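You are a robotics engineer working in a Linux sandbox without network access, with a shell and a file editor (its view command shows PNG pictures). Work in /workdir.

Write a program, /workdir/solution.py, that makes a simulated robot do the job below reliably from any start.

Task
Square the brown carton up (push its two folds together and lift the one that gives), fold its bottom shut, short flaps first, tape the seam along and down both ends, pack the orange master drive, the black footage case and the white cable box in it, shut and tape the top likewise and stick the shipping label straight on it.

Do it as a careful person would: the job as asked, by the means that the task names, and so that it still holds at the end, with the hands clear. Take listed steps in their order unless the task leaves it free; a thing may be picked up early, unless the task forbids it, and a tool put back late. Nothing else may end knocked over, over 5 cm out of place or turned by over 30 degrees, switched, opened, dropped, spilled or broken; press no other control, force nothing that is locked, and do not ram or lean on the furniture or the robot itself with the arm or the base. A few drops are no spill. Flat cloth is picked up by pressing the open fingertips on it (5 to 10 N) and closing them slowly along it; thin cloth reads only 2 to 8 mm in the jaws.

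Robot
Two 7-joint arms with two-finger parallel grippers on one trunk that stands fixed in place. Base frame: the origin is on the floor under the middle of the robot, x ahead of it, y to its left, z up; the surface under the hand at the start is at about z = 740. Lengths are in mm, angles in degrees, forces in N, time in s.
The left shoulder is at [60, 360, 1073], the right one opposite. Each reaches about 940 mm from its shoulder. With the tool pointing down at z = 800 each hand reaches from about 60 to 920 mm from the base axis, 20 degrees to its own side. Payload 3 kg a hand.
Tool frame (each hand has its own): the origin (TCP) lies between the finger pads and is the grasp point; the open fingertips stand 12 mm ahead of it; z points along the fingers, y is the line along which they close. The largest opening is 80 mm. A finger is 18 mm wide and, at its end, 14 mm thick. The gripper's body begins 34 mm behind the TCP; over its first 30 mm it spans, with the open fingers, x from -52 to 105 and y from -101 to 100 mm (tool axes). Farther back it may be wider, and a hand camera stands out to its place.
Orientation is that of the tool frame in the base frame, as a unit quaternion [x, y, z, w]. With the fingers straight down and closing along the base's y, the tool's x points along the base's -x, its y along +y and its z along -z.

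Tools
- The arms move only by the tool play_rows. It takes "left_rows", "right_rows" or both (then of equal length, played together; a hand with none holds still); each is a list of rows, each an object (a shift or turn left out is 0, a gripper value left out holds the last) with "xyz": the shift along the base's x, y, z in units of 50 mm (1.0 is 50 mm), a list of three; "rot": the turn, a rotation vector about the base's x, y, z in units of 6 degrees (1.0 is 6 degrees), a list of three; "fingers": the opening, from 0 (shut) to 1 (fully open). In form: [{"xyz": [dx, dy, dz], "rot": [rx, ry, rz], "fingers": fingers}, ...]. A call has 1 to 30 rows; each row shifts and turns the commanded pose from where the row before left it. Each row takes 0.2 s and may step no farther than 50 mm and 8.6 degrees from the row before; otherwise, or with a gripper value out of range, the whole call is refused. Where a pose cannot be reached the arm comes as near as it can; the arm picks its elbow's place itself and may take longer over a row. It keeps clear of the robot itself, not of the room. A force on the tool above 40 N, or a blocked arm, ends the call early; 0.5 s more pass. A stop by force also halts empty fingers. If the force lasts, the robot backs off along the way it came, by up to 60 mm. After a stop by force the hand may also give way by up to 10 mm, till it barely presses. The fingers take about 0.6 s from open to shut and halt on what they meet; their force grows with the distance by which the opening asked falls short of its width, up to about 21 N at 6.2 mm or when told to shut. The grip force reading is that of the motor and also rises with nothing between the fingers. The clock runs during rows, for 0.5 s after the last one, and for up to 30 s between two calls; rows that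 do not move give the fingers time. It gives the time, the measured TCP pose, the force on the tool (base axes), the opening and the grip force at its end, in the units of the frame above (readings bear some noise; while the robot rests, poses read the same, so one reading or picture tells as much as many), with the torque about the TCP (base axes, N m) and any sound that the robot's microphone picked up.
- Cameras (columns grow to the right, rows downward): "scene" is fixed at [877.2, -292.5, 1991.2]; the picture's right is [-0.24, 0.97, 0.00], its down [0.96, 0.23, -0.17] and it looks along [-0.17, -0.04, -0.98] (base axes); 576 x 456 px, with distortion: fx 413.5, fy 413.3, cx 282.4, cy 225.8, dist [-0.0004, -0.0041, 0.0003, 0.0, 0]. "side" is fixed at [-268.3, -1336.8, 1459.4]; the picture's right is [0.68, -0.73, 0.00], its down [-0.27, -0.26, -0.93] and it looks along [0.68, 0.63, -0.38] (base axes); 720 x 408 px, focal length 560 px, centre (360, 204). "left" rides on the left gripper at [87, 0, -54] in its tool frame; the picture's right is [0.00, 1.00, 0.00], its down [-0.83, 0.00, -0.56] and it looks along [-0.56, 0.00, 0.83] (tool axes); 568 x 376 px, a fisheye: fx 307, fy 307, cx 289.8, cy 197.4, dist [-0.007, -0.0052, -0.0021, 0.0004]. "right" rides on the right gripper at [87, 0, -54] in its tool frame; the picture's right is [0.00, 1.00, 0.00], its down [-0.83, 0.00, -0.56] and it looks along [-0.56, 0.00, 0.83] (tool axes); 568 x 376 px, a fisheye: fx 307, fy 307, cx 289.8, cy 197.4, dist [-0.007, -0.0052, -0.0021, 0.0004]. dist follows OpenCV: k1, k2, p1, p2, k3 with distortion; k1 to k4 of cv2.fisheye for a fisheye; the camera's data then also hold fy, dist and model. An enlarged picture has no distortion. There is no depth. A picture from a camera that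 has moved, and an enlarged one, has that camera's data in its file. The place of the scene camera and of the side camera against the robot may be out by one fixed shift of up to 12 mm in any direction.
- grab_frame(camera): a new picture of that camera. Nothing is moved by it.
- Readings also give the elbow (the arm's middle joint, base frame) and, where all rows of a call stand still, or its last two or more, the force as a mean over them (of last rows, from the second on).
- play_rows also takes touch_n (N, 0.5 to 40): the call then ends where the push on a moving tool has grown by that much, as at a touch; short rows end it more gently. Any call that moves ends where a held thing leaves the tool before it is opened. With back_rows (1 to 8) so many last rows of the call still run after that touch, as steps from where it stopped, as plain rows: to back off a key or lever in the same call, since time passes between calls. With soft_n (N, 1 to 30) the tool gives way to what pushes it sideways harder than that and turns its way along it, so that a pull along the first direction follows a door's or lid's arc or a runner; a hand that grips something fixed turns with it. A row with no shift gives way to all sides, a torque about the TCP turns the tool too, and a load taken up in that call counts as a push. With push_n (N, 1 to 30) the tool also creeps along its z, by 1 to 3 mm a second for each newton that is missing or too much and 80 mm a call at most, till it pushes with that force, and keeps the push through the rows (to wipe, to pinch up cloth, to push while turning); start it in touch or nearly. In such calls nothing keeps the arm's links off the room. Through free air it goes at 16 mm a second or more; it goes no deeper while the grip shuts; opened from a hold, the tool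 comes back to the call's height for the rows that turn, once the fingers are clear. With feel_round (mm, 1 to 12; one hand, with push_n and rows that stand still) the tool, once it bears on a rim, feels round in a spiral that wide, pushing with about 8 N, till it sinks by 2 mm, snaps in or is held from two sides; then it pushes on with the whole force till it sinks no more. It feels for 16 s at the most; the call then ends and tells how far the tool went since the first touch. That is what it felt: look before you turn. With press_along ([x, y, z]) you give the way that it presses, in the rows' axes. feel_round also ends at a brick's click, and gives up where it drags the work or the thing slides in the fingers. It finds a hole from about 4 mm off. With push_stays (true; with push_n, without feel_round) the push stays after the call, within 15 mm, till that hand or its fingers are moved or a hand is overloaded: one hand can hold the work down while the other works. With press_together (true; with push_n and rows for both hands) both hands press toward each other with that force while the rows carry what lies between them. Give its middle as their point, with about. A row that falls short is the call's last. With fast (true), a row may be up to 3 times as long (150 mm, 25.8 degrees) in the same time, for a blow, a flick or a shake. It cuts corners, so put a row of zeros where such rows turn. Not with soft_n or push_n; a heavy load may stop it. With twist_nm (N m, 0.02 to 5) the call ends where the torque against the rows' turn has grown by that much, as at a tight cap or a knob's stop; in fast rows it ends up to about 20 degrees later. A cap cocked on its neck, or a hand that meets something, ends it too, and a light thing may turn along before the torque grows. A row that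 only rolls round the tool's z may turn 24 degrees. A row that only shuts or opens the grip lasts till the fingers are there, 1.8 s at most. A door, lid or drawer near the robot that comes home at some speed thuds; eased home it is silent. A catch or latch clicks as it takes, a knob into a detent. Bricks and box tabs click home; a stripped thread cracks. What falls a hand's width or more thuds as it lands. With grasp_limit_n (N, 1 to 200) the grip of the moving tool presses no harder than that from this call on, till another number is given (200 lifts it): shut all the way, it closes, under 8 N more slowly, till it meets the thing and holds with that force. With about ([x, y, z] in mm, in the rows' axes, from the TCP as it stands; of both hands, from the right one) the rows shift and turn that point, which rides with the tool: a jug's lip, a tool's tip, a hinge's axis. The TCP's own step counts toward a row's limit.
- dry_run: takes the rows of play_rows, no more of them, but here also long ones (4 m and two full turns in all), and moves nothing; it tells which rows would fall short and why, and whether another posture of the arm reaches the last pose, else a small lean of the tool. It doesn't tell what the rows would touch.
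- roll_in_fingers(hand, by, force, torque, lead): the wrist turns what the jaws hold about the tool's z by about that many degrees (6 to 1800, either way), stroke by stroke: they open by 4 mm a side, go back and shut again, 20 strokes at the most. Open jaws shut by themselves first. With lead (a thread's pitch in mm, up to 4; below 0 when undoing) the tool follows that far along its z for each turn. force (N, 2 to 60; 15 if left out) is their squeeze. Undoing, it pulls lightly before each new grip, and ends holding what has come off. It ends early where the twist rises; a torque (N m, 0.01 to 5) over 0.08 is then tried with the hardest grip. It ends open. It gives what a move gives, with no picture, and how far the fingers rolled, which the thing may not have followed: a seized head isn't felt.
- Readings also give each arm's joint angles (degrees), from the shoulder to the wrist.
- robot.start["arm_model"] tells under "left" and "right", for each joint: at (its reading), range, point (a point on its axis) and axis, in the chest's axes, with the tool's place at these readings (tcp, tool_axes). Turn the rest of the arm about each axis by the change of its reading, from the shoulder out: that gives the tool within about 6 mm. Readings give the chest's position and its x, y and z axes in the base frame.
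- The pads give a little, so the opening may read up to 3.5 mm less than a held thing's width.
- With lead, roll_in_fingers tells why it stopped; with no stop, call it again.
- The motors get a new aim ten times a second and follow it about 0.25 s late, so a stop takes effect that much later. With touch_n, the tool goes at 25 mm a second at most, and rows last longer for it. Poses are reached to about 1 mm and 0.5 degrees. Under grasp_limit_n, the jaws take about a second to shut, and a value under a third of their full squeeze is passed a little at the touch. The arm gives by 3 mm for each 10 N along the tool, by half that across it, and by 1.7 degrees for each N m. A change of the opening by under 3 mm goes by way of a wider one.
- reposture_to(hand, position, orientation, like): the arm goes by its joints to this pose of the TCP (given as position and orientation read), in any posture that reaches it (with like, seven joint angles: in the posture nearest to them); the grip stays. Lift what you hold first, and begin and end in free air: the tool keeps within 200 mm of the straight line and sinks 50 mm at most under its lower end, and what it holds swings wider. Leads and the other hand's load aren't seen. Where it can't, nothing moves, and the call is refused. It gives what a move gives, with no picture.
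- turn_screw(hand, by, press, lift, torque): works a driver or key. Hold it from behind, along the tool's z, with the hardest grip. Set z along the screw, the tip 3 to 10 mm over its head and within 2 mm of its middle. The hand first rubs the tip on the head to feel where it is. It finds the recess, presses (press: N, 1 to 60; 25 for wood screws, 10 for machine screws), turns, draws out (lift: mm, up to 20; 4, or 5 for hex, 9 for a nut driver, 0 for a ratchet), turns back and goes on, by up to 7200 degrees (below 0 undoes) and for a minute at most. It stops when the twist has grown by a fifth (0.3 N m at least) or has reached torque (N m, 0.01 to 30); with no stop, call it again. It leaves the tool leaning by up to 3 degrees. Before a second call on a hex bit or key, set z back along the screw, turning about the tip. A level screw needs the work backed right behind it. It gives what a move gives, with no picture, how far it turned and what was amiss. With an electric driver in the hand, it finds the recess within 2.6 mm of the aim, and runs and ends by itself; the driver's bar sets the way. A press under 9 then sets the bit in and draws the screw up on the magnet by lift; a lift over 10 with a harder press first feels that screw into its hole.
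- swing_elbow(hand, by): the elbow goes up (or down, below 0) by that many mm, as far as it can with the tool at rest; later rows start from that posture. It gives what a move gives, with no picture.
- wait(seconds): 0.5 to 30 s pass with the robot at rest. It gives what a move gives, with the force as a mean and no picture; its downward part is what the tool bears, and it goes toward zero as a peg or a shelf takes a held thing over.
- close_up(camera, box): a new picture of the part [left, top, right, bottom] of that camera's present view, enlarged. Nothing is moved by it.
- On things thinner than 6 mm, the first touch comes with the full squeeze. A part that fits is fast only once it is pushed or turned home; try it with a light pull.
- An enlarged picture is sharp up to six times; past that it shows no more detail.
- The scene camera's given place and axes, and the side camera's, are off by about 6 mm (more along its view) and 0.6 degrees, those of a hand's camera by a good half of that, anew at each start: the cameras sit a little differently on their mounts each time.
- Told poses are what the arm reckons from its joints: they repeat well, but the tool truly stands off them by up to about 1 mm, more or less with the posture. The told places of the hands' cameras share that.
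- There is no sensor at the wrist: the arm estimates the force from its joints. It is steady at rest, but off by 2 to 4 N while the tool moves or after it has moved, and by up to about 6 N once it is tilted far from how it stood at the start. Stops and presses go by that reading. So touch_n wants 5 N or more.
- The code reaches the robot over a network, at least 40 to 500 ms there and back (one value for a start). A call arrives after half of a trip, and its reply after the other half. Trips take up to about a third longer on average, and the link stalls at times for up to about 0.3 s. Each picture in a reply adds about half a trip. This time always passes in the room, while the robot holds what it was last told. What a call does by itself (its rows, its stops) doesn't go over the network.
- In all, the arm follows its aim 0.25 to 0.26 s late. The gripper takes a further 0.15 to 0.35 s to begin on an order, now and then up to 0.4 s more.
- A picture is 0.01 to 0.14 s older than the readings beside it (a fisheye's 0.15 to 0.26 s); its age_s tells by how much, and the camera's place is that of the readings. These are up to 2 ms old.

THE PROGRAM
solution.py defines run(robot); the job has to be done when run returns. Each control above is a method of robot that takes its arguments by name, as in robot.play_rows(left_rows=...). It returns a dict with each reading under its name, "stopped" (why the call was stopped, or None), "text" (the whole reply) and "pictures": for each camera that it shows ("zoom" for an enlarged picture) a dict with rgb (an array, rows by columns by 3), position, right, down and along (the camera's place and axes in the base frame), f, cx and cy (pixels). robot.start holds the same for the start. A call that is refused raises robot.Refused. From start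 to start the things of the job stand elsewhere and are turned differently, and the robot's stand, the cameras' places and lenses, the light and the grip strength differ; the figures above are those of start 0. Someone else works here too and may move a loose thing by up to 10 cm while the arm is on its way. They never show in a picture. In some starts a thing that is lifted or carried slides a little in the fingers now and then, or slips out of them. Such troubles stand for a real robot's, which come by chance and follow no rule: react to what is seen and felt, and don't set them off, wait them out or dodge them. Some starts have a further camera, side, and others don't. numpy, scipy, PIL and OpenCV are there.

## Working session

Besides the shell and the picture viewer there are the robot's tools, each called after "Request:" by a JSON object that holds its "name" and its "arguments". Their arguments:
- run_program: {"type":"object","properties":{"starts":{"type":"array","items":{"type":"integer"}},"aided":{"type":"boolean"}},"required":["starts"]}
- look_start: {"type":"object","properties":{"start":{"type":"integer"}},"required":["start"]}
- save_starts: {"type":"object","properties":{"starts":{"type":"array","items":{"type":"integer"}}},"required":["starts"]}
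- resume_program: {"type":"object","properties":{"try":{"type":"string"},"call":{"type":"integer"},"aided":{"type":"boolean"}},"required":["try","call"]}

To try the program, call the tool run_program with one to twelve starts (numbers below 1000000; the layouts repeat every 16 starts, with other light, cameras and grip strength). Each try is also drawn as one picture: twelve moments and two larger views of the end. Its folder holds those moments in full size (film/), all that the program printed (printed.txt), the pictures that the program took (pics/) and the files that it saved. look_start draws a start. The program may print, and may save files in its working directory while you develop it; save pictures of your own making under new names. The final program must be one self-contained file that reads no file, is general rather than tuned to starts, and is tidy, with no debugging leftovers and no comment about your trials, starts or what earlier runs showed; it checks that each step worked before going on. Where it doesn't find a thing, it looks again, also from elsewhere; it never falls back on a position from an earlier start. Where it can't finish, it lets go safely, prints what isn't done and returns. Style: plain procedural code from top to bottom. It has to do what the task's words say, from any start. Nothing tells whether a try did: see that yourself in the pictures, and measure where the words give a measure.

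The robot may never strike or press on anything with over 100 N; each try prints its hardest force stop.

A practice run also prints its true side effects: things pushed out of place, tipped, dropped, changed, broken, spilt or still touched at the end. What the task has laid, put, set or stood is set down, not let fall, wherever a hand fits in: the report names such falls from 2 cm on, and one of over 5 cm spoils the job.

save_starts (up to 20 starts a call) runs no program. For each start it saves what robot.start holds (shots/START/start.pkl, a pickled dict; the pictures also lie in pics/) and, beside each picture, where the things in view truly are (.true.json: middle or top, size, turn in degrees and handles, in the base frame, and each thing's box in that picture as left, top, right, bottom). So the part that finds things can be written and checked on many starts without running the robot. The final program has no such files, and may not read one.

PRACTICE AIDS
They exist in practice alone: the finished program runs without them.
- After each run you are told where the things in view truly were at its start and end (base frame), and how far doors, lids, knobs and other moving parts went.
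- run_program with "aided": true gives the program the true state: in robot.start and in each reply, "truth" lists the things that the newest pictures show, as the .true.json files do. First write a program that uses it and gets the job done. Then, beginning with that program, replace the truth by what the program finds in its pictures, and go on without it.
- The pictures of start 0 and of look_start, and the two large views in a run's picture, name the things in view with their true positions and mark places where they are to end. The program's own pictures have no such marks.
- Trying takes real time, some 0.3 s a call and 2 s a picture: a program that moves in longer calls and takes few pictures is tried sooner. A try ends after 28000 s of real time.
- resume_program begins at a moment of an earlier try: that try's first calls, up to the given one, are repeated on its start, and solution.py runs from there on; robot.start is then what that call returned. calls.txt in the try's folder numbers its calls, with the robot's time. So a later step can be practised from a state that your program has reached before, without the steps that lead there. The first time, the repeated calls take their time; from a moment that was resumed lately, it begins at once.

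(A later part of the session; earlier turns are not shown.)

```bash
cd /workdir && cat src/c_vision.py src/d_find.py
```

```text
# ---------------------------------------------------------------- pictures

def project(view, points):
    """Picture coordinates of points in the base frame."""
    x, y, z = np.moveaxis((np.asarray(points, float) - view['position']) @ view['axes'], -1, 0)
    k = view.get('dist')
    if view.get('model') == 'fisheye':
        radius = np.hypot(x, y) + 1e-9
        angle = np.arctan2(radius, z)
        scale = angle * np.polyval([k[3], k[2], k[1], k[0], 1], angle ** 2) / radius
    elif k is not None:
        scale = np.polyval([k[4], k[1], k[0], 1], np.minimum((x * x + y * y) / z ** 2, 1.5)) / z
    else:
        scale = 1 / z
    return np.stack([view['cx'] + view['f'] * x * scale, view['cy'] + view.get('fy', view['f']) * y * scale], -1) - 0.5


def as_view(picture, correction=np.zeros(6)):
    """A picture with its camera's place and axes, shifted and turned by the correction."""
    axes = np.column_stack([picture['right'], picture['down'], picture['along']])
    turn = Rotation.from_rotvec(correction[3:], degrees=True).as_matrix()
    return dict(picture, position=picture['position'] + correction[:3], axes=turn @ axes)


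def tone(view, kind):
    """How saturated, warm, green and so on each pixel is. Ratios make contrasts independent of the light."""
    if kind == 'saturated':
        r, _, b = np.moveaxis(cv2.GaussianBlur(view['rgb'].astype(np.float32), (0, 0), 2), -1, 0)
        return (r - b) / (r + b + 2)
    r, g, b = np.moveaxis(np.log(view['rgb'].astype(np.float32) + 12), -1, 0)
    return {'warm': r - b, 'green': g - r, 'red': r - g, 'crimson': r - 2 * g + b, 'yellow': g - b,
            'bright': (r + b) / 2, 'white': np.minimum(r, b), 'dark': -g, 'black': np.minimum(r, b) - 2 * np.maximum(r, g)}[kind]


def sample(view, kind, points):
    """The picture's tone at points of the base frame."""
    return map_coordinates(tone(view, kind), project(view, points).T[::-1], order=1, mode='nearest').T


def region(view, corners):
    """Which pixels lie inside the corners' outline."""
    hull = cv2.convexHull(np.round(project(view, corners)).astype(np.int32))
    return cv2.fillConvexPoly(np.zeros(view['rgb'].shape[:2], np.uint8), hull, 1) > 0


def rectify(view, image, centre, rows, columns, reach, grain):
    """The image redrawn on a square of a plane, grain mm a pixel; NaN where the picture does not show it."""
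    steps = np.arange(-round(reach / grain), round(reach / grain) + 1) * grain
    points = centre + steps[:, None, None] * rows + steps[None, :, None] * columns
    pixels = project(view, points).astype(np.float32)
    return cv2.remap(image, pixels[..., 0], pixels[..., 1], cv2.INTER_LINEAR, borderValue=np.nan), points


def print_on(view, spot, height, reach):
    """The fine detail of a level square round the spot, a millimetre a pixel."""
    image, axes = cv2.GaussianBlur(tone(view, 'bright'), (0, 0), 1), rot(Z, spot[2])
    flat = np.nan_to_num(rectify(view, image, at(spot, height * Z), axes[:, 0], axes[:, 1], reach + 8, 1)[0], nan=image.mean())
    return (cv2.GaussianBlur(flat, (0, 0), 1.2) - cv2.GaussianBlur(flat, (0, 0), 3))[8:-8, 8:-8]


def likeness(name, view, spot, height, slack):
    """How well the print seen on a thing earlier matches the picture, at most slack mm from the spot."""
    pattern = state['prints'][name]
    shown = print_on(view, spot, height, len(pattern) // 2 + slack)
    return max(cv2.matchTemplate(cv2.resize(shown, None, fx=scale, fy=scale), pattern, cv2.TM_CCOEFF_NORMED).max()
               for scale in (0.92, 0.96, 1, 1.04, 1.08))


def find_patches(view, kind, patches, centre, reach, yaws=range(-90, 90, 6), allowed=None, grain=3):
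    """Spot and contrast of the best match for level rectangles (u, v, length, width) that stand out on all sides."""
    image = tone(view, kind)
    margin = np.abs(patches).max() + 5 * grain
    best = (None, -np.inf)
    for yaw in yaws:
        flat, points = rectify(view, image, centre, rot(Z, yaw) @ X, rot(Z, yaw) @ Y, reach + margin, grain)
        inner, outer = np.nan_to_num(flat, nan=image.min()), np.nan_to_num(flat, nan=np.median(image))
        contrasts = []
        for patch in np.array(patches) / grain:
            half = np.round(patch[2:] / 2).astype(int)
            for step, size in (((1, 0), (2 * half[1] - 1, 3)), ((0, 1), (3, 2 * half[0] - 1))):
                bands = cv2.blur(inner, size), cv2.blur(outer, size)
                for sign in (-1, 1):
                    inside, outside = (np.roll(band, -np.round(patch[:2] + sign * (half + gap) * step).astype(int), (0, 1))
                                       for band, gap in zip(bands, (-2, 3)))
                    contrasts.append(inside - outside)
        response = np.sort(np.reshape(contrasts, (-1, 4, *flat.shape)), 1)[:, :2].mean(1).min(0)
        response[np.linalg.norm(points - centre, axis=-1) > reach] = -9
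        if allowed:
            response[~allowed(points)] = -9
        index = np.unravel_index(response.argmax(), response.shape)
        if response[index] > best[1]:
            best = (vec(*points[index][:2], yaw), float(response[index]))
    return best


def outline(view, corners):
    """Points along the edges of the corners' outline in the picture, with each edge's outward normal and length."""
    pixels = project(view, corners)
    hull = pixels[cv2.convexHull(pixels.astype(np.float32), returnPoints=False)[:, 0]]
    edges = np.roll(hull, -1, 0) - hull
    lengths = np.linalg.norm(edges, axis=1) + 1e-9
    return hull[:, None] + edges[:, None] * np.linspace(0.06, 0.94, 24)[:, None], edges[:, ::-1] * (1, -1) / lengths[:, None], lengths


def outline_contrast(view, image, parts, offset, creases):
    """Inner less outer tone along the parts' common outline; with creases, the steps of tone along all their outlines."""
    outlines = [outline(view, part) for part in parts]
    total = weight = 1e-9
    for points, normals, lengths in outlines:
        inner, outer = (map_coordinates(image, (points + s * offset * normals[:, None]).T[::-1], order=1, mode='nearest').T
                        for s in (-1, 1))
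        shown = np.ones(inner.shape)
        for others, outward, _ in outlines:
            if others is not points and not creases:
                beyond = (points + normals[:, None]) @ outward.T - np.sum(others[:, 0] * outward, 1)
                shown *= np.clip(beyond.max(-1) / 2, 0, 1)
        contrasts = np.sum((inner - outer) * shown, 1) / (shown.sum(1) + 1e-9)
        total += np.tanh(2 * (np.abs(contrasts) if creases else contrasts)) / 2 @ (lengths * shown.mean(1))
        weight += lengths @ shown.mean(1)
    return total / weight


def fit_outline(view, kind, shape, guesses, blurs=(8, 4, 1.5), creases=False):
    """Moves the spot, and the shape's own further values, until the shape's outlines lie on edges of the picture.

    Gives the values and the mean contrast along the outlines.
    """
    image, guesses = tone(view, kind), np.atleast_2d(guesses).astype(float)
    values = guesses[0]
    corners = shape(*values[3:])[0]
    per_mm = view['f'] / np.linalg.norm(at(values, corners.mean(0)) - view['position'])
    units = np.ones(len(values))
    units[2:] = np.degrees(2 / np.ptp(corners[:, :2], axis=0).max())

    def misfit(trial, blurred, offset):
        return -outline_contrast(view, blurred, [at(trial, part) for part in shape(*trial[3:])], offset, creases)

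    for blur in blurs:
        blurred = cv2.GaussianBlur(image, (0, 0), 0.7 * blur * per_mm)
        offset = max(blur * per_mm, 1)
        values = min(guesses, key=lambda guess: misfit(guess, blurred, offset))
        simplex = np.vstack([values, values + np.diag(units) * blur])
        result = minimize(misfit, values, (blurred, offset), 'Nelder-Mead',
                          options={'initial_simplex': simplex, 'xatol': 0.05, 'fatol': 1e-4})
        guesses = [result.x]
    dbg_fit(view, shape, result.x, -result.fun)  #D
    return result.x, -result.fun


def find_fingers(view, position, rotation):
    """Where the upper face of the shut fingertips shows in the picture, or None."""
    grain = 0.4
    flat, points = rectify(view, view['rgb'].min(2).astype(np.float32), position + rotation @ FINGER_FACE,
                           rotation[:, 2], rotation[:, 1], 64, grain)
    template = np.zeros((111, 151), np.float32)
    finger = np.array([(8.2, 9), (13.4, 9), (13.4, -8), (24.5, -25), (24.5, -28), (19.6, -28), (8.2, -10.5)])
    for s in (-1, 1):
        cv2.fillPoly(template, [np.round((finger * (s, 1) / grain + (75, 70)) * 16).astype(np.int32)], 1, shift=4)
    match = cv2.matchTemplate(np.nan_to_num(flat), cv2.GaussianBlur(template, (0, 0), 1), cv2.TM_CCOEFF_NORMED)
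    _, best, _, (column, row) = cv2.minMaxLoc(match)
    return project(view, points[row + 70, column + 75]) if best > 0.5 else None


def camera_correction(sightings):
    """The shift and turn of the camera that best explain (picture, point, pixel) sightings."""
    def residuals(correction):
        misses = [(project(as_view(picture, correction), point) - pixel)
                  * np.linalg.norm(point - picture['position']) / picture['f'] for picture, point, pixel in sightings]
        return np.r_[np.ravel(misses) / 0.6, correction[:3] / 8, correction[3:] / 0.8]

    return least_squares(residuals, np.zeros(6), loss='soft_l1', f_scale=2).x


# ---------------------------------------------------------------- finding things

def camera_view(camera, picture):
    calibrated = camera == state['overview'] and (camera == 'scene' or is_parked(camera))
    return dict(as_view(picture, state['correction'] * calibrated), camera=camera, picture=picture)


def look(camera=None):
    """The camera's picture, or else the overview, of things as they have been since the last move."""
    camera = camera or state['overview']
    if camera not in state['views']:
        state['views'][camera] = camera_view(camera, call('grab_frame', camera=camera)['pictures'][camera])
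    return state['views'][camera]


def look_closer(view, point, radius):
    """An enlarged picture, from the view's camera, of what lies within the radius of the point."""
    size = vec(*view['rgb'].shape[1::-1])
    half = size / 2 * min(1, 2 * view['f'] * radius / np.linalg.norm(point - view['position']) / size.min())
    middle = np.clip(project(view, point), half, size - half)
    reply = call('close_up', camera=view['camera'], box=[int(v) for v in (*(middle - half), *(middle + half))])
    return camera_view(view['camera'], reply['pictures']['zoom'])


def looks(name, place):
    """Pictures in which to seek a thing until it is found: the overview, then a hand's from both sides of the place."""
    park()
    yield look()
    hand = 'left' if place[1] > -100 else 'right'
    for side in (-90, 90):
        dbg('   LOOK AGAIN', name)  #D
        above = vec(min(place[0], 600), place[1] + side, 1130), rot(Y, 20) @ DOWN
        move(gate(hand), {hand: above}, step=49, grip=80, may_stop=True)
        yield look(hand)
    raise Unfinished(f'the {name} is not to be seen')


def remember(name, spot, parts):
    """Keeps the scene camera's picture of a thing that has been found."""
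    park()
    state['seen'][name] = look('scene'), at(spot, np.vstack(parts))


def check_unmoved(name):
    """Raises if mat has come bare where the thing was last seen."""
    before, corners = state['seen'][name]
    old, new = tone(before, 'green'), tone(look('scene'), 'green')
    mat = np.percentile(old[region(before, at(state['mat'], block(*MAT_SIZE, MAT)))], 75)
    bared = region(before, corners) & (old < mat - 0.4) & (new > mat - 0.12)
    dbg_bared(cv2.erode(bared.astype(np.uint8), np.ones((2, 2))).sum())  #D
    require(cv2.erode(bared.astype(np.uint8), np.ones((2, 2))).sum() < 25, f'the {name} was moved meanwhile')


def find_mat():
    place = vec(600, -200, MAT)
    for view in looks('packing mat', place):
        spot, contrast = find_patches(view, 'green', [(0, 0, *MAT_SIZE)], place, 400, range(-12, 13, 2), grain=8)
        if contrast > 0.06:
            state['mat'] = fit_outline(view, 'green', lambda: [rim_points((0, 0, 0), *MAT_SIZE)], spot, (8, 4))[0]
            return


def calibrate():
    """Shows the overview's camera a hand's fingertips in several places, and corrects the camera's pose."""
    hand, middle = ('right', state['mat'][1]) if state['overview'] == 'scene' else ('left', -130)
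    view, s, sightings = look(), SIDE[hand], []
    halfway, level = (rot(X, -s * lean) @ rot(Z, 90 * s) @ DOWN for lean in (40, 80))
    move(gate(hand), {hand: (vec(450, 450 * s, 1120), halfway)}, step=49, grip=0)
    for x, y, z in ((500, 120, 1050), (680, 120, 900), (680, -120, 1050), (500, -120, 880), (590, 0, 860), (590, 0, 1080)):
        go(hand, (vec(x, middle + s * y, z), level), step=49, may_stop=True)
        position, rotation = measured(hand)
        picture = look_closer(view, position, 80)['picture']
        pixel = find_fingers(as_view(picture), position, rotation)
        if pixel is not None:
            sightings.append((picture, position + rotation @ FINGER_FACE, pixel))
    require(len(sightings) >= 4, 'the camera does not show the fingers')
    state['correction'] = camera_correction(sightings)
    dbg('correction', len(sightings), fm(state['correction'], 2))  #D


def find_label():
    place = at(state['mat'], (90, 310, LABEL_Z))
    for view in looks('label', place):
        spot, contrast = find_patches(view, 'bright', [(0, 0, *LABEL_SIZE)], place, 130, range(-40, 41, 5))
        if contrast > 0.35:
            view = look_closer(view, at(spot, LABEL_Z * Z), 100)
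            state['label'] = fit_outline(view, 'bright', lambda: [block(*LABEL_SIZE, LABEL_Z)], spot, (4, 1.5))[0]
            state['prints']['label'] = print_on(view, state['label'], LABEL_Z, 31)
            return park()


def gun_shape():
    hub = [ROLL + (37 * cos(angle), 37 * sin(angle), GUN_Z + 24) for angle in range(0, 360, 20)]
    return [HANDLE + block(131, 24, GUN_Z - 13, GUN_Z + 9), np.array(hub)]


def gun_parts(stance=READY):
    """The handle, the roll, and the roller with the tape that runs to it, as far as the side plate lets them show."""
    def drum(centre, radius):
        return [centre + (radius * cos(angle), radius * sin(angle), z) for angle in range(0, 360, 20) for z in (-24, 24)]

    handle, reel = HANDLE + block(131, 24, -14, 11), drum(ROLL, ROLL_RADIUS)
    if stance == UPSIDE_DOWN:
        return np.minimum(handle, (-2, np.inf, np.inf)), np.maximum(reel, (0, 37, -np.inf))
    return handle, reel, drum(ROLLER, ROLLER_RADIUS) + drum(ROLL + (38, 37, 0), 1)


def gun_axes(stance):
    return rot(Y, -stance[1]) @ rot(X, stance[0])


def gun_points(stance, points):
    """Where points of the gun are, in its spot's axes, as it lies that way."""
    return np.asarray(points) @ gun_axes(stance).T + (MAT - np.min(np.vstack(gun_parts()) @ gun_axes(stance)[2])) * Z


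def fit_gun(view, handle, stances):
    """Fits the gun's outline in each stance, from where its handle shows. Gives the best contrast, spot and stance."""
    def merit(fit):
        contrast, spot, stance = fit
        line = at(spot, gun_points(stance, HANDLE + np.outer(range(-60, 45, 4), X)))
        redness = sample(view, 'crimson', line)
        unlikely = stance == UPSIDE_DOWN or (stance in PROPPED and clearance(line, [carton_block(state['carton'])]) > 40)
        return contrast * np.mean(redness > np.median(redness) / 2) * (0.8 if unlikely else 1)

    fits, sight = [], at(handle, GUN_Z * Z) - view['position']
    for stance, turn in product(stances, (0, 180)):
        parts, middle = [gun_points(stance, part) for part in gun_parts(stance)], gun_points(stance, HANDLE)
        place = view['position'] + sight * (middle[2] - view['position'][2]) / sight[2]
        guesses = [(*at((*place[:2], yaw), (x, y, 0) - middle)[:2], yaw)
                   for yaw in handle[2] + turn + np.arange(-32, 33, 8) for x in range(-30, 31, 15) for y in (-10, 0, 10)]
        spot, contrast = fit_outline(view, 'red', lambda: parts, guesses, (8, 3))
        fits.append((contrast, spot, stance))
    if len(stances) > 1 or max(f[0] for f in fits) < .25: dbg(f"[{D['n']}] gun", *(f'{s[0]}/{s[1]}:{fm(v)} c{merit((c, v, s)):.2f}' for c, v, s in sorted(fits, key=merit)[:-4:-1]), dbg_true('red tape gun'))  #D
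    return max(fits, key=merit)


def find_gun():
    """Finds the tape gun, and tells which way up it lies."""
    dropped = 'tape gun' in state['lifted']
    place = at(state['mat'], (0, -280, GUN_Z))
    for view in looks('tape gun', place):
        handle, contrast = find_patches(view, 'crimson', [(0, 0, 121, 27)], place, 560 if dropped else 330,
                                        allowed=lambda points: on_table(points) | on_table(points + 180 * X))
        dbg_low('handle', contrast, 0.45)  #D
        if contrast > 0.25:
            view = look_closer(view, at(handle, GUN_Z * Z), 240 if dropped else 200)
            contrast, spot, stance = fit_gun(view, handle, STANCES if dropped else [READY])
            if contrast > 0.17:
                if stance == READY:
                    spot = fit_outline(view, 'red', gun_shape, spot, (3, 1.5))[0]
                state['gun'] = vec(*spot[:2], wrap(spot[2]))
                remember('tape gun', spot, gun_shape())
                return stance


def on_table(points):
    return np.abs(within(state['mat'], points)[..., 0] - 100) < MAT_SIZE[0] / 2 + 110


def ground(spot):
    """Height of what an item lies on: the mat, the table, or the edge between them."""
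    inside = np.min(np.divide(MAT_SIZE, 2) - np.abs(within(state['mat'], (*spot[:2], 0))[:2]))
    return np.interp(inside, (-45, 15), (TABLE, MAT))


def item_top(name, spot):
    return ground(spot) + ITEMS[name]['size'][2]


def search_item(name, view, place, reach):
    """Rough spot and contrast of an item. A white sticker parts it into two patches, unless it has fallen on its face."""
    def allowed(points):
        free = on_table(points) & (np.abs(within(state['label'], points)[..., :2] - (26, 0)).max(-1) > 70)
        if patches is ends:
            free &= sample(view, 'white', points) > np.percentile(tone(view, 'white'), 99) - 0.9
        if 'carton' in state['seen']:
            hidden = region(view, state['seen']['carton'][1])
            free &= ~map_coordinates(hidden, project(view, points).T[::-1], order=0).T
        return free

    item = ITEMS[name]
    (length, width, height), sticker = item['size'], item['sticker']
    whole, ends = [(0, 0, length, width)], [(s * (length + sticker) / 4, 0, (length - sticker) / 2, width) for s in (-1, 1)]
    for patches in [whole] if not sticker else [ends, whole] if name in state['lifted'] else [ends]:
        spot, contrast = find_patches(view, item['tone'], patches, place + (height - 4) * Z, reach, allowed=allowed)
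        if contrast > 0.28:
            break
    return spot, contrast


def fit_item(name, view, spot):
    item, base = ITEMS[name], ground(spot)
    length, width, height = item['size']
    if item['sticker']:
        parts = [np.vstack([block(length, width, base + 4, base + height - 4), block(length - 8, width - 8, base, base + height)])]
    else:
        parts = [block(length, width, base, base + height), block(length, width, base + height)]
    return fit_outline(view, item['tone'], lambda: parts, spot, (5, 2.5, 1), creases=not item['sticker'])[0]


def find_items():
    """Finds the items that are still to be packed: where they last lay, or else anywhere on the left."""
    place = at(state['mat'], (0, 330, MAT))
    for name, last in state['items'].items():
        for view in looks(name, place):
            spot, contrast = (None, 0) if last is None else search_item(name, view, at(last, MAT * Z), 25)
            if contrast < 0.3:
                spot, contrast = max((spot, 1.3 * contrast), search_item(name, view, place, 480), key=lambda match: match[1])
            if contrast > 0.26:
                view = look_closer(view, at(spot, (MAT + 12) * Z), 100)
                spot = state['items'][name] = fit_item(name, view, spot)
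                state['prints'][name] = print_on(view, spot, item_top(name, spot), 20)
                dbg_item(name, spot, contrast)  #D
                break
    park()


def flat_shape():
    return [block(*FLAT_SIZE, MAT + 1, MAT + 12)]


def lying_shape(skew):
    """The opened carton on a long wall, its short walls that far off their usual lean; the spot is the lower wall's."""
    floor = block(2 * HALF_LONG + CARD, FLAT_SIZE[1], MAT + 1)
    return [np.vstack([floor, floor + vec(cos(LYING_ANGLE + skew), 0, sin(LYING_ANGLE + skew)) * 2 * HALF_SHORT + 5 * Z])]


def flap_point(side, half, crease, angle, radius, gap):
    """A point off the outer face of a flap that is folded in by the angle, and that face's normal."""
    normal = vec(0, side * cos(angle), sin(angle))
    return vec(0, side * (half - radius * sin(angle)), crease + radius * cos(angle)) + normal * (CARD + gap), normal


def standing_shape(middle, short=0, long=0):
    """The carton with its walls' middle at that height and its upper flaps folded in by these angles."""
    def flap(side, half, crease, angle, width):
        return np.array([flap_point(side, half + CARD / 2, middle + crease, angle, radius, -gap * CARD)[0] + x * width / 2 * X
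                         for radius in (0, FLAP) for gap in (0.5, 1.5) for x in (-1, 1)])

    parts = [block(2 * (HALF_LONG + CARD) - 1, 2 * (HALF_SHORT + CARD) - 1, MAT + 1, middle + SHORT_CREASE + 1)]
    parts += [flap(s, HALF_SHORT, LONG_CREASE, long, 2 * HALF_LONG - 5) for s in (-1, 1)]
    parts += [flap(s, HALF_LONG, SHORT_CREASE, short, 2 * HALF_SHORT - 7)[:, [1, 0, 2]] for s in (-1, 1)]
    if short == long:
        parts = [np.vstack(parts)]
    return lambda skew: [part + np.outer(part[:, 1] * sin(skew), X) for part in parts]


def upended_shape(skew):
    """The carton on a short wall, its open top toward the robot."""
    return [block(2 * LONG_CREASE + FLAP, 2 * (HALF_SHORT + CARD), MAT + 1, 2 * ON_SHORT_WALL - MAT) - FLAP / 2 * X
            + np.outer(np.repeat((-1, 1), 4), HALF_LONG * sin(skew) * Y)]


def find_flat_carton():
    """Finds the flat carton; its x runs from the upper short wall to the upper long one, as the slots between the flaps tell."""
    place = at(state['mat'], (MAT + 10) * Z)
    for view in looks('flat carton', place):
        spot, contrast = find_patches(view, 'warm', [(0, 0, *FLAT_SIZE)], place, 300, range(-90, 90, 3), grain=6)
        if contrast > 0.2:
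            view = look_closer(view, at(spot, MAT * Z), 270)
            spot = fit_outline(view, 'warm', flat_shape, spot, (8, 4, 2))[0]
            u, v = np.meshgrid(HALF_LONG - HALF_SHORT + np.arange(-12, 13), np.r_[-125:-60:3, 62:125:3])
            profiles = [sample(view, 'dark', at(spot, np.dstack([s * u, v, np.full_like(u, MAT + 11)]))).mean(0) for s in (-1, 1)]
            turned = np.argmax([profile.max() - np.median(profile) for profile in profiles])
            state['carton'] = vec(*spot[:2], wrap(spot[2] + 90 + 180 * turned) - 90)
            dbg('flat', state['carton'])  #D
            return remember('carton', spot, flat_shape())


def find_carton(*shapes):
    """Finds the carton near where it was left. Tells whether it is more like the first of the shapes than like the others."""
    place, offsets = at(state['carton'], ON_FLAPS * Z), range(-100, 101, 25)
    guesses = [(*state['carton'] + (x, y, yaw), 0) for x in offsets for y in offsets for yaw in (0, -12, 12, -24, 24)]
    for view in looks('carton', place):
        view = look_closer(view, place, 260)
        fits = [fit_outline(view, 'warm', shape, guesses, (12, 5, 1.5)) for shape in shapes]
        best = np.argmax([contrast for _, contrast in fits])
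        fit, contrast = fits[best]
        dbg_carton(view, shapes[best], fit, [contrast for _, contrast in fits])  #D
        if contrast > 0.14:
            state.update(carton=fit[:3], skew=fit[3])
            remember('carton', fit, shapes[best](fit[3]))
            return best == 0


def tape_contrast(view, places, along):
    """How much warmer, or brighter with glare, the seam shows at each of these places than the card on both sides."""
    patch = np.array([u * along + v * Y for u in range(-4, 5, 2) for v in range(-6, 7, 2)])
    patches = at(lengthwise(), [[place + y * Y + patch for y in (-46, 0, 46)] for place in places])
    tones = [np.median(sample(view, kind, patches), axis=-1) for kind in ('warm', 'bright')]
    return np.max([np.min(values[:, 1:2] - values[:, ::2], axis=1) for values in tones], axis=0)


def seam_places(top):
    return [vec(x, 11, top) for x in range(-110, 111, 5)]


# ---------------------------------------------------------------- room to work

def fixtures():
    """The label feeder and the tape gun as blocks, each (spot, length, width, top)."""
    def part(spot, offset, *size):
        return (vec(*at(spot, offset)[:2], spot[2]), *size)

    label, gun = state['label'], state['gun']
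    return [(label, *LABEL_SIZE, LABEL_Z), part(label, 26 * X, 120, 120, LABEL_Z),
            part(gun, HANDLE, 140, 24, GUN_Z + 13), part(gun, ROLLER + (-25, 12, 0), 75, 50, GUN_Z + 24),
            *(part(gun, ROLL, 108 * cos(angle), 108 * sin(angle), GUN_Z + 24) for angle in (15, 35, 55, 75))]


def item_blocks(without=None):
    return [(spot, *ITEMS[name]['size'][:2], MAT + ITEMS[name]['size'][2])
            for name, spot in state['items'].items() if name != without]


def obstacles(without=None):
    return fixtures() + item_blocks(without)


def clearance(points, blocks):
    """The least distance of the points from the blocks; below zero if one lies inside."""
    least = np.inf
    for spot, length, width, top in blocks:
        outside = np.abs(within(spot, points)) - (length / 2, width / 2, top)
        least = min(least, np.min(np.linalg.norm(np.maximum(outside, 0), axis=-1) + np.minimum(outside.max(-1), 0)))
    return least


def hand_points(pose, width):
    """Points on the outside of a hand whose fingers are that far apart."""
    points = [(x, s * (width / 2 + y), z) for x in (-10, 10) for s in (-1, 1) for y, z in ((0, 12), (14, 12), (25, -25))]
    points += [(s * x, y, z) for s in (-1, 1) for y in range(-100, 101, 20) for x, z in ((20, -34), (30, -108))]
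    points += [(x, y, z) for y in (-15, 15) for x, z in ((-52, -40), (60, -60), (99, -46), (112, -62))]
    points += [(r * cos(angle), r * sin(angle), z) for r, z in ((55, -150), (110, -190)) for angle in range(0, 360, 30)]
    return pose[0] + np.array(points) @ pose[1].T


def rim_points(spot, length, width):
    """Points round the foot of a rectangle."""
    along = np.linspace(-0.5, 0.5, 17)
    return at(spot, [(u * length, v * width, MAT) for u in along for v in along if max(abs(u), abs(v)) == 0.5])
```

```bash
cd /workdir && cat src/e_carton.py
```

```text
# ---------------------------------------------------------------- squaring the carton up

def work_spot():
    """Where on the mat both arms reach the carton well, its seam pointing at the right shoulder."""
    x, y = state['mat'][:2]
    x, y = np.clip(595, x - 85, x + 70), np.clip(-270, y - 20, y + 25)
    return vec(x, y, bearing('right', (x, y)))


def taping_spot(middle):
    """Where the level tape gun passes the right shoulder, and the hand that holds it is above the table or off its edge."""
    x = np.clip(590, state['mat'][0] - 85, state['mat'][0] + (95 if middle == ON_FLAPS else -35))
    return vec(x, np.interp(x, (460, 610), (-335, -260)), np.interp(x, (560, 610), (22, 10)))


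def lengthwise():
    """The carton's spot with x along its long walls, away from the robot."""
    return vec(*state['carton'][:2], wrap(state['carton'][2], 180))


def crosswise():
    """The carton's spot with x along its short walls, away from the robot."""
    return vec(*state['carton'][:2], wrap(state['carton'][2] + 90, 180))


def flat_route():
    """Spots on the flat carton's way to where both hands have room at its folds: first off its neighbours, then round."""
    def room(spot):
        hands = fold_hands(spot + (0, 0, 90), 1.6, -7)
        points = np.vstack([hand_points(hands['left'], 0), hand_points(hands['right'], 20), rim_points(spot, *FLAT_SIZE)])
        return min(clearance(points, fixtures()), 5), min(clearance(points, item_blocks()), 6)

    start, mat = state['carton'], state['mat']
    offset = np.r_[within(mat, (*start[:2], 0))[:2] + 20, start[2] + 90 - mat[2]]
    if np.all(np.abs(offset) < (40, 35, 6)) and min(room(start)) > 2:
        return [start]
    end = max((vec(*at(mat, (x, y, 0))[:2], mat[2] - 90) for x in (-25, -40, -10) for y in (-15, -25, -5, -35)), key=room)
    if np.all(np.abs(end - start) < 4):
        return [start]
    middle = vec((start[0] + end[0]) / 2, mat[1] - 14 if abs(end[2] - start[2]) > 10 else end[1], start[2])
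    return [start, *np.linspace(middle, end, 9)]


def drag_flat_carton(route):
    """Presses the flat carton with both hands and slides it along the route."""
    line = rot(Z, -(route[0][2] + route[-1][2]) / 2) @ Y

    def hands(spot, heights):
        yaw = (spot[2] - (route[0][2] + route[-1][2]) / 2) / 2
        return {hand: by_tips(at(spot, 105 * s * line + heights[hand] * Z), rot(Z, yaw) @ rot(X, -12 * s) @ rot(Z, -90 * s) @ DOWN)
                for hand, s in SIDE.items()}

    heights = dict.fromkeys(SIDE, MAT + 22)
    move(gate(*SIDE), raised(hands(route[0], heights), 200), raised(hands(route[0], heights), 30), grip=20)
    check_unmoved('carton')
    move(hands(route[0], heights), step=10)
    for hand in SIDE:
        require(touch(hand, -22 * Z), 'the flat carton was not felt')
        heights[hand] = measured(hand)[0][2] - 14
    move(*(hands(spot, heights) for spot in route), step=12)
    note('dragged')  #D
    move(raised(hands(route[-1], heights), 200))


def fold_hands(spot, angle, squeeze, slide=0, tip=1.6, lean=8, press=0):
    """The hands on the two folds, with the lower short wall raised to the angle and the lower long wall to tip."""
    hinge = vec(-25, HALF_SHORT - HALF_LONG + slide, MAT)
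    left = hinge + 2 * HALF_LONG * vec(0, cos(tip), sin(tip)) + (0, -squeeze, -1.8)
    right = hinge + (2 * HALF_SHORT - press) * vec(0, -cos(angle), sin(angle)) + (0, squeeze, 3.6)
    stop, hook = rot(X, -lean) @ rot(Z, -90) @ DOWN, rot(X, 10.4 + tip) @ DOWN
    return {'left': pose_at(spot, left - stop @ (-9, 0, 11), stop),
            'right': pose_at(spot, right - hook @ (0, -10, 8), hook)}


def open_carton():
    """Pushes the two folds together, lifts the one that gives, and bends the corners past square so that they stay."""
    spot = crosswise()
    hands, slide = partial(fold_hands, spot), state['mat'][1] - 110 - spot[1]
    beside = hands(1.6, -7)
    move(gate(*SIDE), raised(beside, 200), raised(beside, 40), grip={'left': 0, 'right': 20})
    check_unmoved('carton')
    move(raised(beside, 5), step=10)
    move(beside, step=0.6)
    note('beside')  #D
    move(hands(1.6, 0), hands(2, 8), step=1.5)
    note('pushed')  #D
    move(*(hands(*stage) for stage in ((4, 8), (6, 7), (10, 5), (16, 3), (25, 1.5), (40, 0.5, 0, 2), (55, 0.5, 0, 2.6))), step=5)
    note('55')  #D
    free = force('right')[2]
    stages = ((56, 4, 12), (62, 8, 25), (72, 13, 36), (82, 17, 44), (88, 17, 45))
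    move(*(hands(angle, 0.5, slide, tip, lean) for angle, tip, lean in stages), step=7, turn=3)
    move(hands(88, 0.5, slide, 16, 43, 1), step=1.5)
    note('88')  #D
    upright = force('right')[2] - free > 3
    shift('left', 15 * Y, step=2, may_stop=True)
    shift('left', vec(-40, 60, 200))
    require(upright, 'the carton did not open')
    bends = ((95, 1), (108, 0.5), (120, 0), (130, 0), (115, 0), (100, 0), (85, 0), (100, 0), (115, 0), (130, 0))
    returns = [(angle, -1) for angle in range(118, 60, -12)]
    go('right', *(hands(angle, 0, slide, 0, press=press)['right'] for angle, press in bends), step=7)
    note('130')  #D
    go('right', *(hands(angle, 0, slide, 0, press=press)['right'] for angle, press in returns), step=8)
    shift('right', vec(0, -30, 10), step=5)
    shift('right', 120 * Z)
    state['carton'] = vec(*at(spot, (0, HALF_SHORT + slide, 0))[:2], state['carton'][2])


def square_up():
    for _ in range(6):
        find_label()
        find_gun()
        find_items()
        find_flat_carton()
        route = flat_route()
        fold = (*at(route[-1], (-FLAT_SIZE[0] / 2 - 14, -25, 0))[:2], route[-1][2])
        needed = [(spot, *FLAT_SIZE, MAT + 13) for spot in route[1:]] + [(fold, 26, 30, MAT + 13)]
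        if items_on(needed):
            move_item_aside(items_on(needed)[0], needed, [(route[0], *FLAT_SIZE, MAT + 13)])
        elif len(route) > 1:
            drag_flat_carton(route)
        else:
            open_carton()
            find_carton(lying_shape)
            return require(state['skew'] > -20, 'the carton fell flat again')
    raise Unfinished('the flat carton could not be laid ready')


# ---------------------------------------------------------------- turning the carton

def roll(start, end, half_gap, heights, pitch, hold, angle=90):
    """Squeezes the carton between both hands and turns it forward by the angle while it goes from spot to spot.

    heights are those of the walls' middle before, during and after; hold is where the hands bear on the walls.
    """
    def hands(part, height, gap):
        turn, spot, poses = rot(Y, angle * part), start + (end - start) * part, {}
        for hand, s in SIDE.items():
            # A carton that is turned to the left needs a flatter left hand, or the forearm cannot twist far enough.
            lean = np.interp(spot[2], (8, 18), (65, 77)) if hand == 'left' and angle and half_gap == HALF_SHORT else 65
            rotation = rot(Y, pitch) @ rot(X, -lean * s) @ rot(Z, 90 * s) @ DOWN
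            position = hold + s * (half_gap + CARD + gap) * Y - rotation @ (9, 0, 12)
            poses[hand] = pose_at(spot, height * Z + turn @ position, turn @ rotation)
        return poses

    (before, during, after), lift = heights, 25 if angle else 0
    if is_parked('left'):
        outside = hands(0, 1060, 120)
        move(gate(*SIDE), step=49, grip=80)
        reposture('left', outside['left'], (25, 35, 10, 100, 90, 45, 5))
        reposture('right', outside['right'], (-12, 30, -17, 110, 60, 92, -10))
        check_unmoved('carton')
    move(hands(0, before + 60, 45), hands(0, before, 35), hands(0, before, 30), step=25)
    free = force('left') - force('right')
    note('beside', q=True)  #D
    move(hands(0, before, 10), step=10)
    move(hands(0, before, -3.5), step=3)
    state['begun'].add('roll')
    note('squeezed')  #D
    move(hands(0, before + lift, -3.5), hands(0.25, during, -3.5), hands(0.5, during, -3.5), hands(0.75, during, -3.5),
         hands(1, after + lift, -3.5), hands(1, after + lift / 4, -3.5), step=12, turn=4)
    note('rolled', q=True)  #D
    held = (force('left') - force('right') - free)[1] > 4
    move(hands(1, after, -3.5), hands(1, after, 8), step=3)
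    move(hands(1, after + 55, 14), hands(0.5, after + 70, 50), step=20)
    state['carton'] = vec(*end[:2], state['carton'][2] + end[2] - start[2])
    require(held, 'the carton slipped from between the hands')


def leave_sideways():
    """Takes both hands from the carton's sides up past its flaps."""
    move({hand: (vec(*state['aim'][hand][0][:2], 1050) + (-90, 50 * s, 0), state['aim'][hand][1]) for hand, s in SIDE.items()},
         may_stop=True)


def shove_carton(middle, target):
    """Slides the shut carton to the target spot between both hands."""
    park()
    roll(lengthwise(), target, HALF_SHORT, (middle, middle + 2, middle), 12, 33 * Z, angle=0)
    leave_sideways()


def stand_bottom_up():
    standing, again = standing_shape(ON_FLAPS), 'roll' in state['begun']
    if find_carton(lying_shape, standing) if again else find_carton(lying_shape):
        start = vec(*at(state['carton'], HALF_SHORT * cos(LYING_ANGLE + state['skew']) * X)[:2], crosswise()[2])
        roll(start, work_spot(), HALF_LONG, (ON_LONG_WALL - 2, 930, ON_FLAPS), -45, vec(-2, 0, 32))
        leave_sideways()
        require(find_carton(standing, lying_shape), 'the carton does not stand')


def turn_over():
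    """Rolls the carton forward onto a short wall, and from there onto its taped bottom."""
    def bottom_is_up():
        dbg(f'   face {np.median(tape_contrast(look(), seam_places(ON_FLAPS + LONG_CREASE), X)):.2f}')  #D
        return np.median(tape_contrast(look(), seam_places(ON_FLAPS + LONG_CREASE), X)) > 0.05

    state['carton'], spot = lengthwise(), work_spot()
    spot[1] = min(spot[1], state['mat'][1] + 5)
    standing, again = standing_shape(ON_BOTTOM), 'roll' in state['begun']
    if find_carton(standing, upended_shape) if again else find_carton(standing):
        if again and not bottom_is_up():
            return
        roll(lengthwise(), spot * (1, 1, 0) + (25, 0, 0), HALF_SHORT, (ON_FLAPS, 945, ON_SHORT_WALL), -45, vec(-2, 0, 2))
    roll(lengthwise(), spot, HALF_SHORT, (ON_SHORT_WALL, 895, ON_BOTTOM), -62, vec(-33, 0, 1))
    leave_sideways()
    require(find_carton(standing, upended_shape) and not bottom_is_up(), 'the carton is not open at the top')


def slide_carton(middle, target):
    """Pinches an upright long flap and leads the carton to the target spot."""
    start = vec(*state['carton'][:2], wrap(state['carton'][2] + 35, 180) - 35)
    edge = middle + LONG_CREASE + FLAP

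    def pinch(spot, height):
        return pose_at(spot, (0, -HALF_SHORT - CARD / 2, edge + height), DOWN)

    move(gate('right'), {'right': pinch(start, 60)}, step=49, grip=50)
    check_unmoved('carton')
    go('right', pinch(start, -20), step=15)
    fingers(0, 'right')
    note('pinched', 'r')  #D
    require(1 < opening('right') < 8, 'the flap is not between the fingers')
    go('right', *(pinch(spot, -19) for spot in np.linspace(start, target, 9)), step=12, turn=5)
    note('slid', 'r')  #D
    fingers(50, 'right')
    go('right', pinch(target, 60))
    state['carton'] = np.array(target)


# ---------------------------------------------------------------- folding

def fold_short_flaps(middle):
    """Folds both short flaps in at once, and on past level by closing the fingers, so that they stay down."""
    spot = crosswise()

    def hands(angle, radius, gap=-2):
        poses = {}
        for hand, s in SIDE.items():
            rotation = rot(X, -15 * s) @ DOWN
            point, normal = flap_point(s, HALF_LONG, middle + SHORT_CREASE, angle, radius, gap)
            corner = min((rotation @ (0, -s * y, 12) for y in (40, 54)), key=normal.dot)
            poses[hand] = pose_at(spot, point + 29 * X - corner, rotation)
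        return poses

    move(gate(*SIDE), raised(hands(0, 62, 20), 90), step=49, grip=80)
    check_unmoved('carton')
    move(hands(0, 62, 15), step=20)
    move(*(hands(angle, 62) for angle in (0, 20, 40, 60, 74)), step=8)
    for _ in range(2):
        move(*(hands(angle, 50) for angle in (90, 110, 125)), step=8)
        fingers(15, *SIDE, may_stop=True)
        note('bent')  #D
        fingers(80, *SIDE, may_stop=True)
        move(*(hands(angle, 50, 0) for angle in (110, 90, 72)), step=8, grip=80)
    move(raised(hands(72, 50, 0), 110), step=20)


def fold_long_flaps(middle):
    """Folds both long flaps shut at once, a few times over to weaken their creases."""
    spot = lengthwise()

    def hands(angle, radius=62, gap=-3):
        poses = {}
        for hand, s in SIDE.items():
            rotation = rot(X, -30 * s) @ rot(Z, -90 * s) @ DOWN
            point, normal = flap_point(s, HALF_SHORT, middle + LONG_CREASE, angle, radius, gap)
            poses[hand] = pose_at(spot, *by_tips(point + normal * 9 * abs(normal @ rotation[:, 0]), rotation))
        return poses

    move(gate(*SIDE), raised(hands(0, gap=30), 90), step=49, grip=80)
    check_unmoved('carton')
    move(hands(0, gap=20), step=20)
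    move(hands(0, 65), hands(20, 65), step=5)
    note('20')  #D
    for _ in range(3):
        move(*(hands(angle) for angle in (40, 60, 75, 90)), step=7)
        if _ == 2: note('90')  #D
        move(*(hands(angle, gap=0) for angle in (75, 60, 40)), step=10)
    move(raised(hands(20, gap=30), 60))


def fold_shut(middle):
    all_up, short_in, all_in = standing_shape(middle), standing_shape(middle, 90), standing_shape(middle, 90, SPRUNG_ANGLE)
    across = work_spot() - (0, 0, 90)
    find_carton(all_up, short_in)
    if not near(state['carton'], across, 50, 15):
        slide_carton(middle, across)
        find_carton(all_up, short_in)
    fold_short_flaps(middle)
    require(find_carton(short_in, all_up), 'the short flaps did not stay down')
    slide_carton(middle, taping_spot(middle))
    find_carton(short_in)
    fold_long_flaps(middle)
    require(find_carton(all_in, short_in), 'the long flaps did not stay folded')
```

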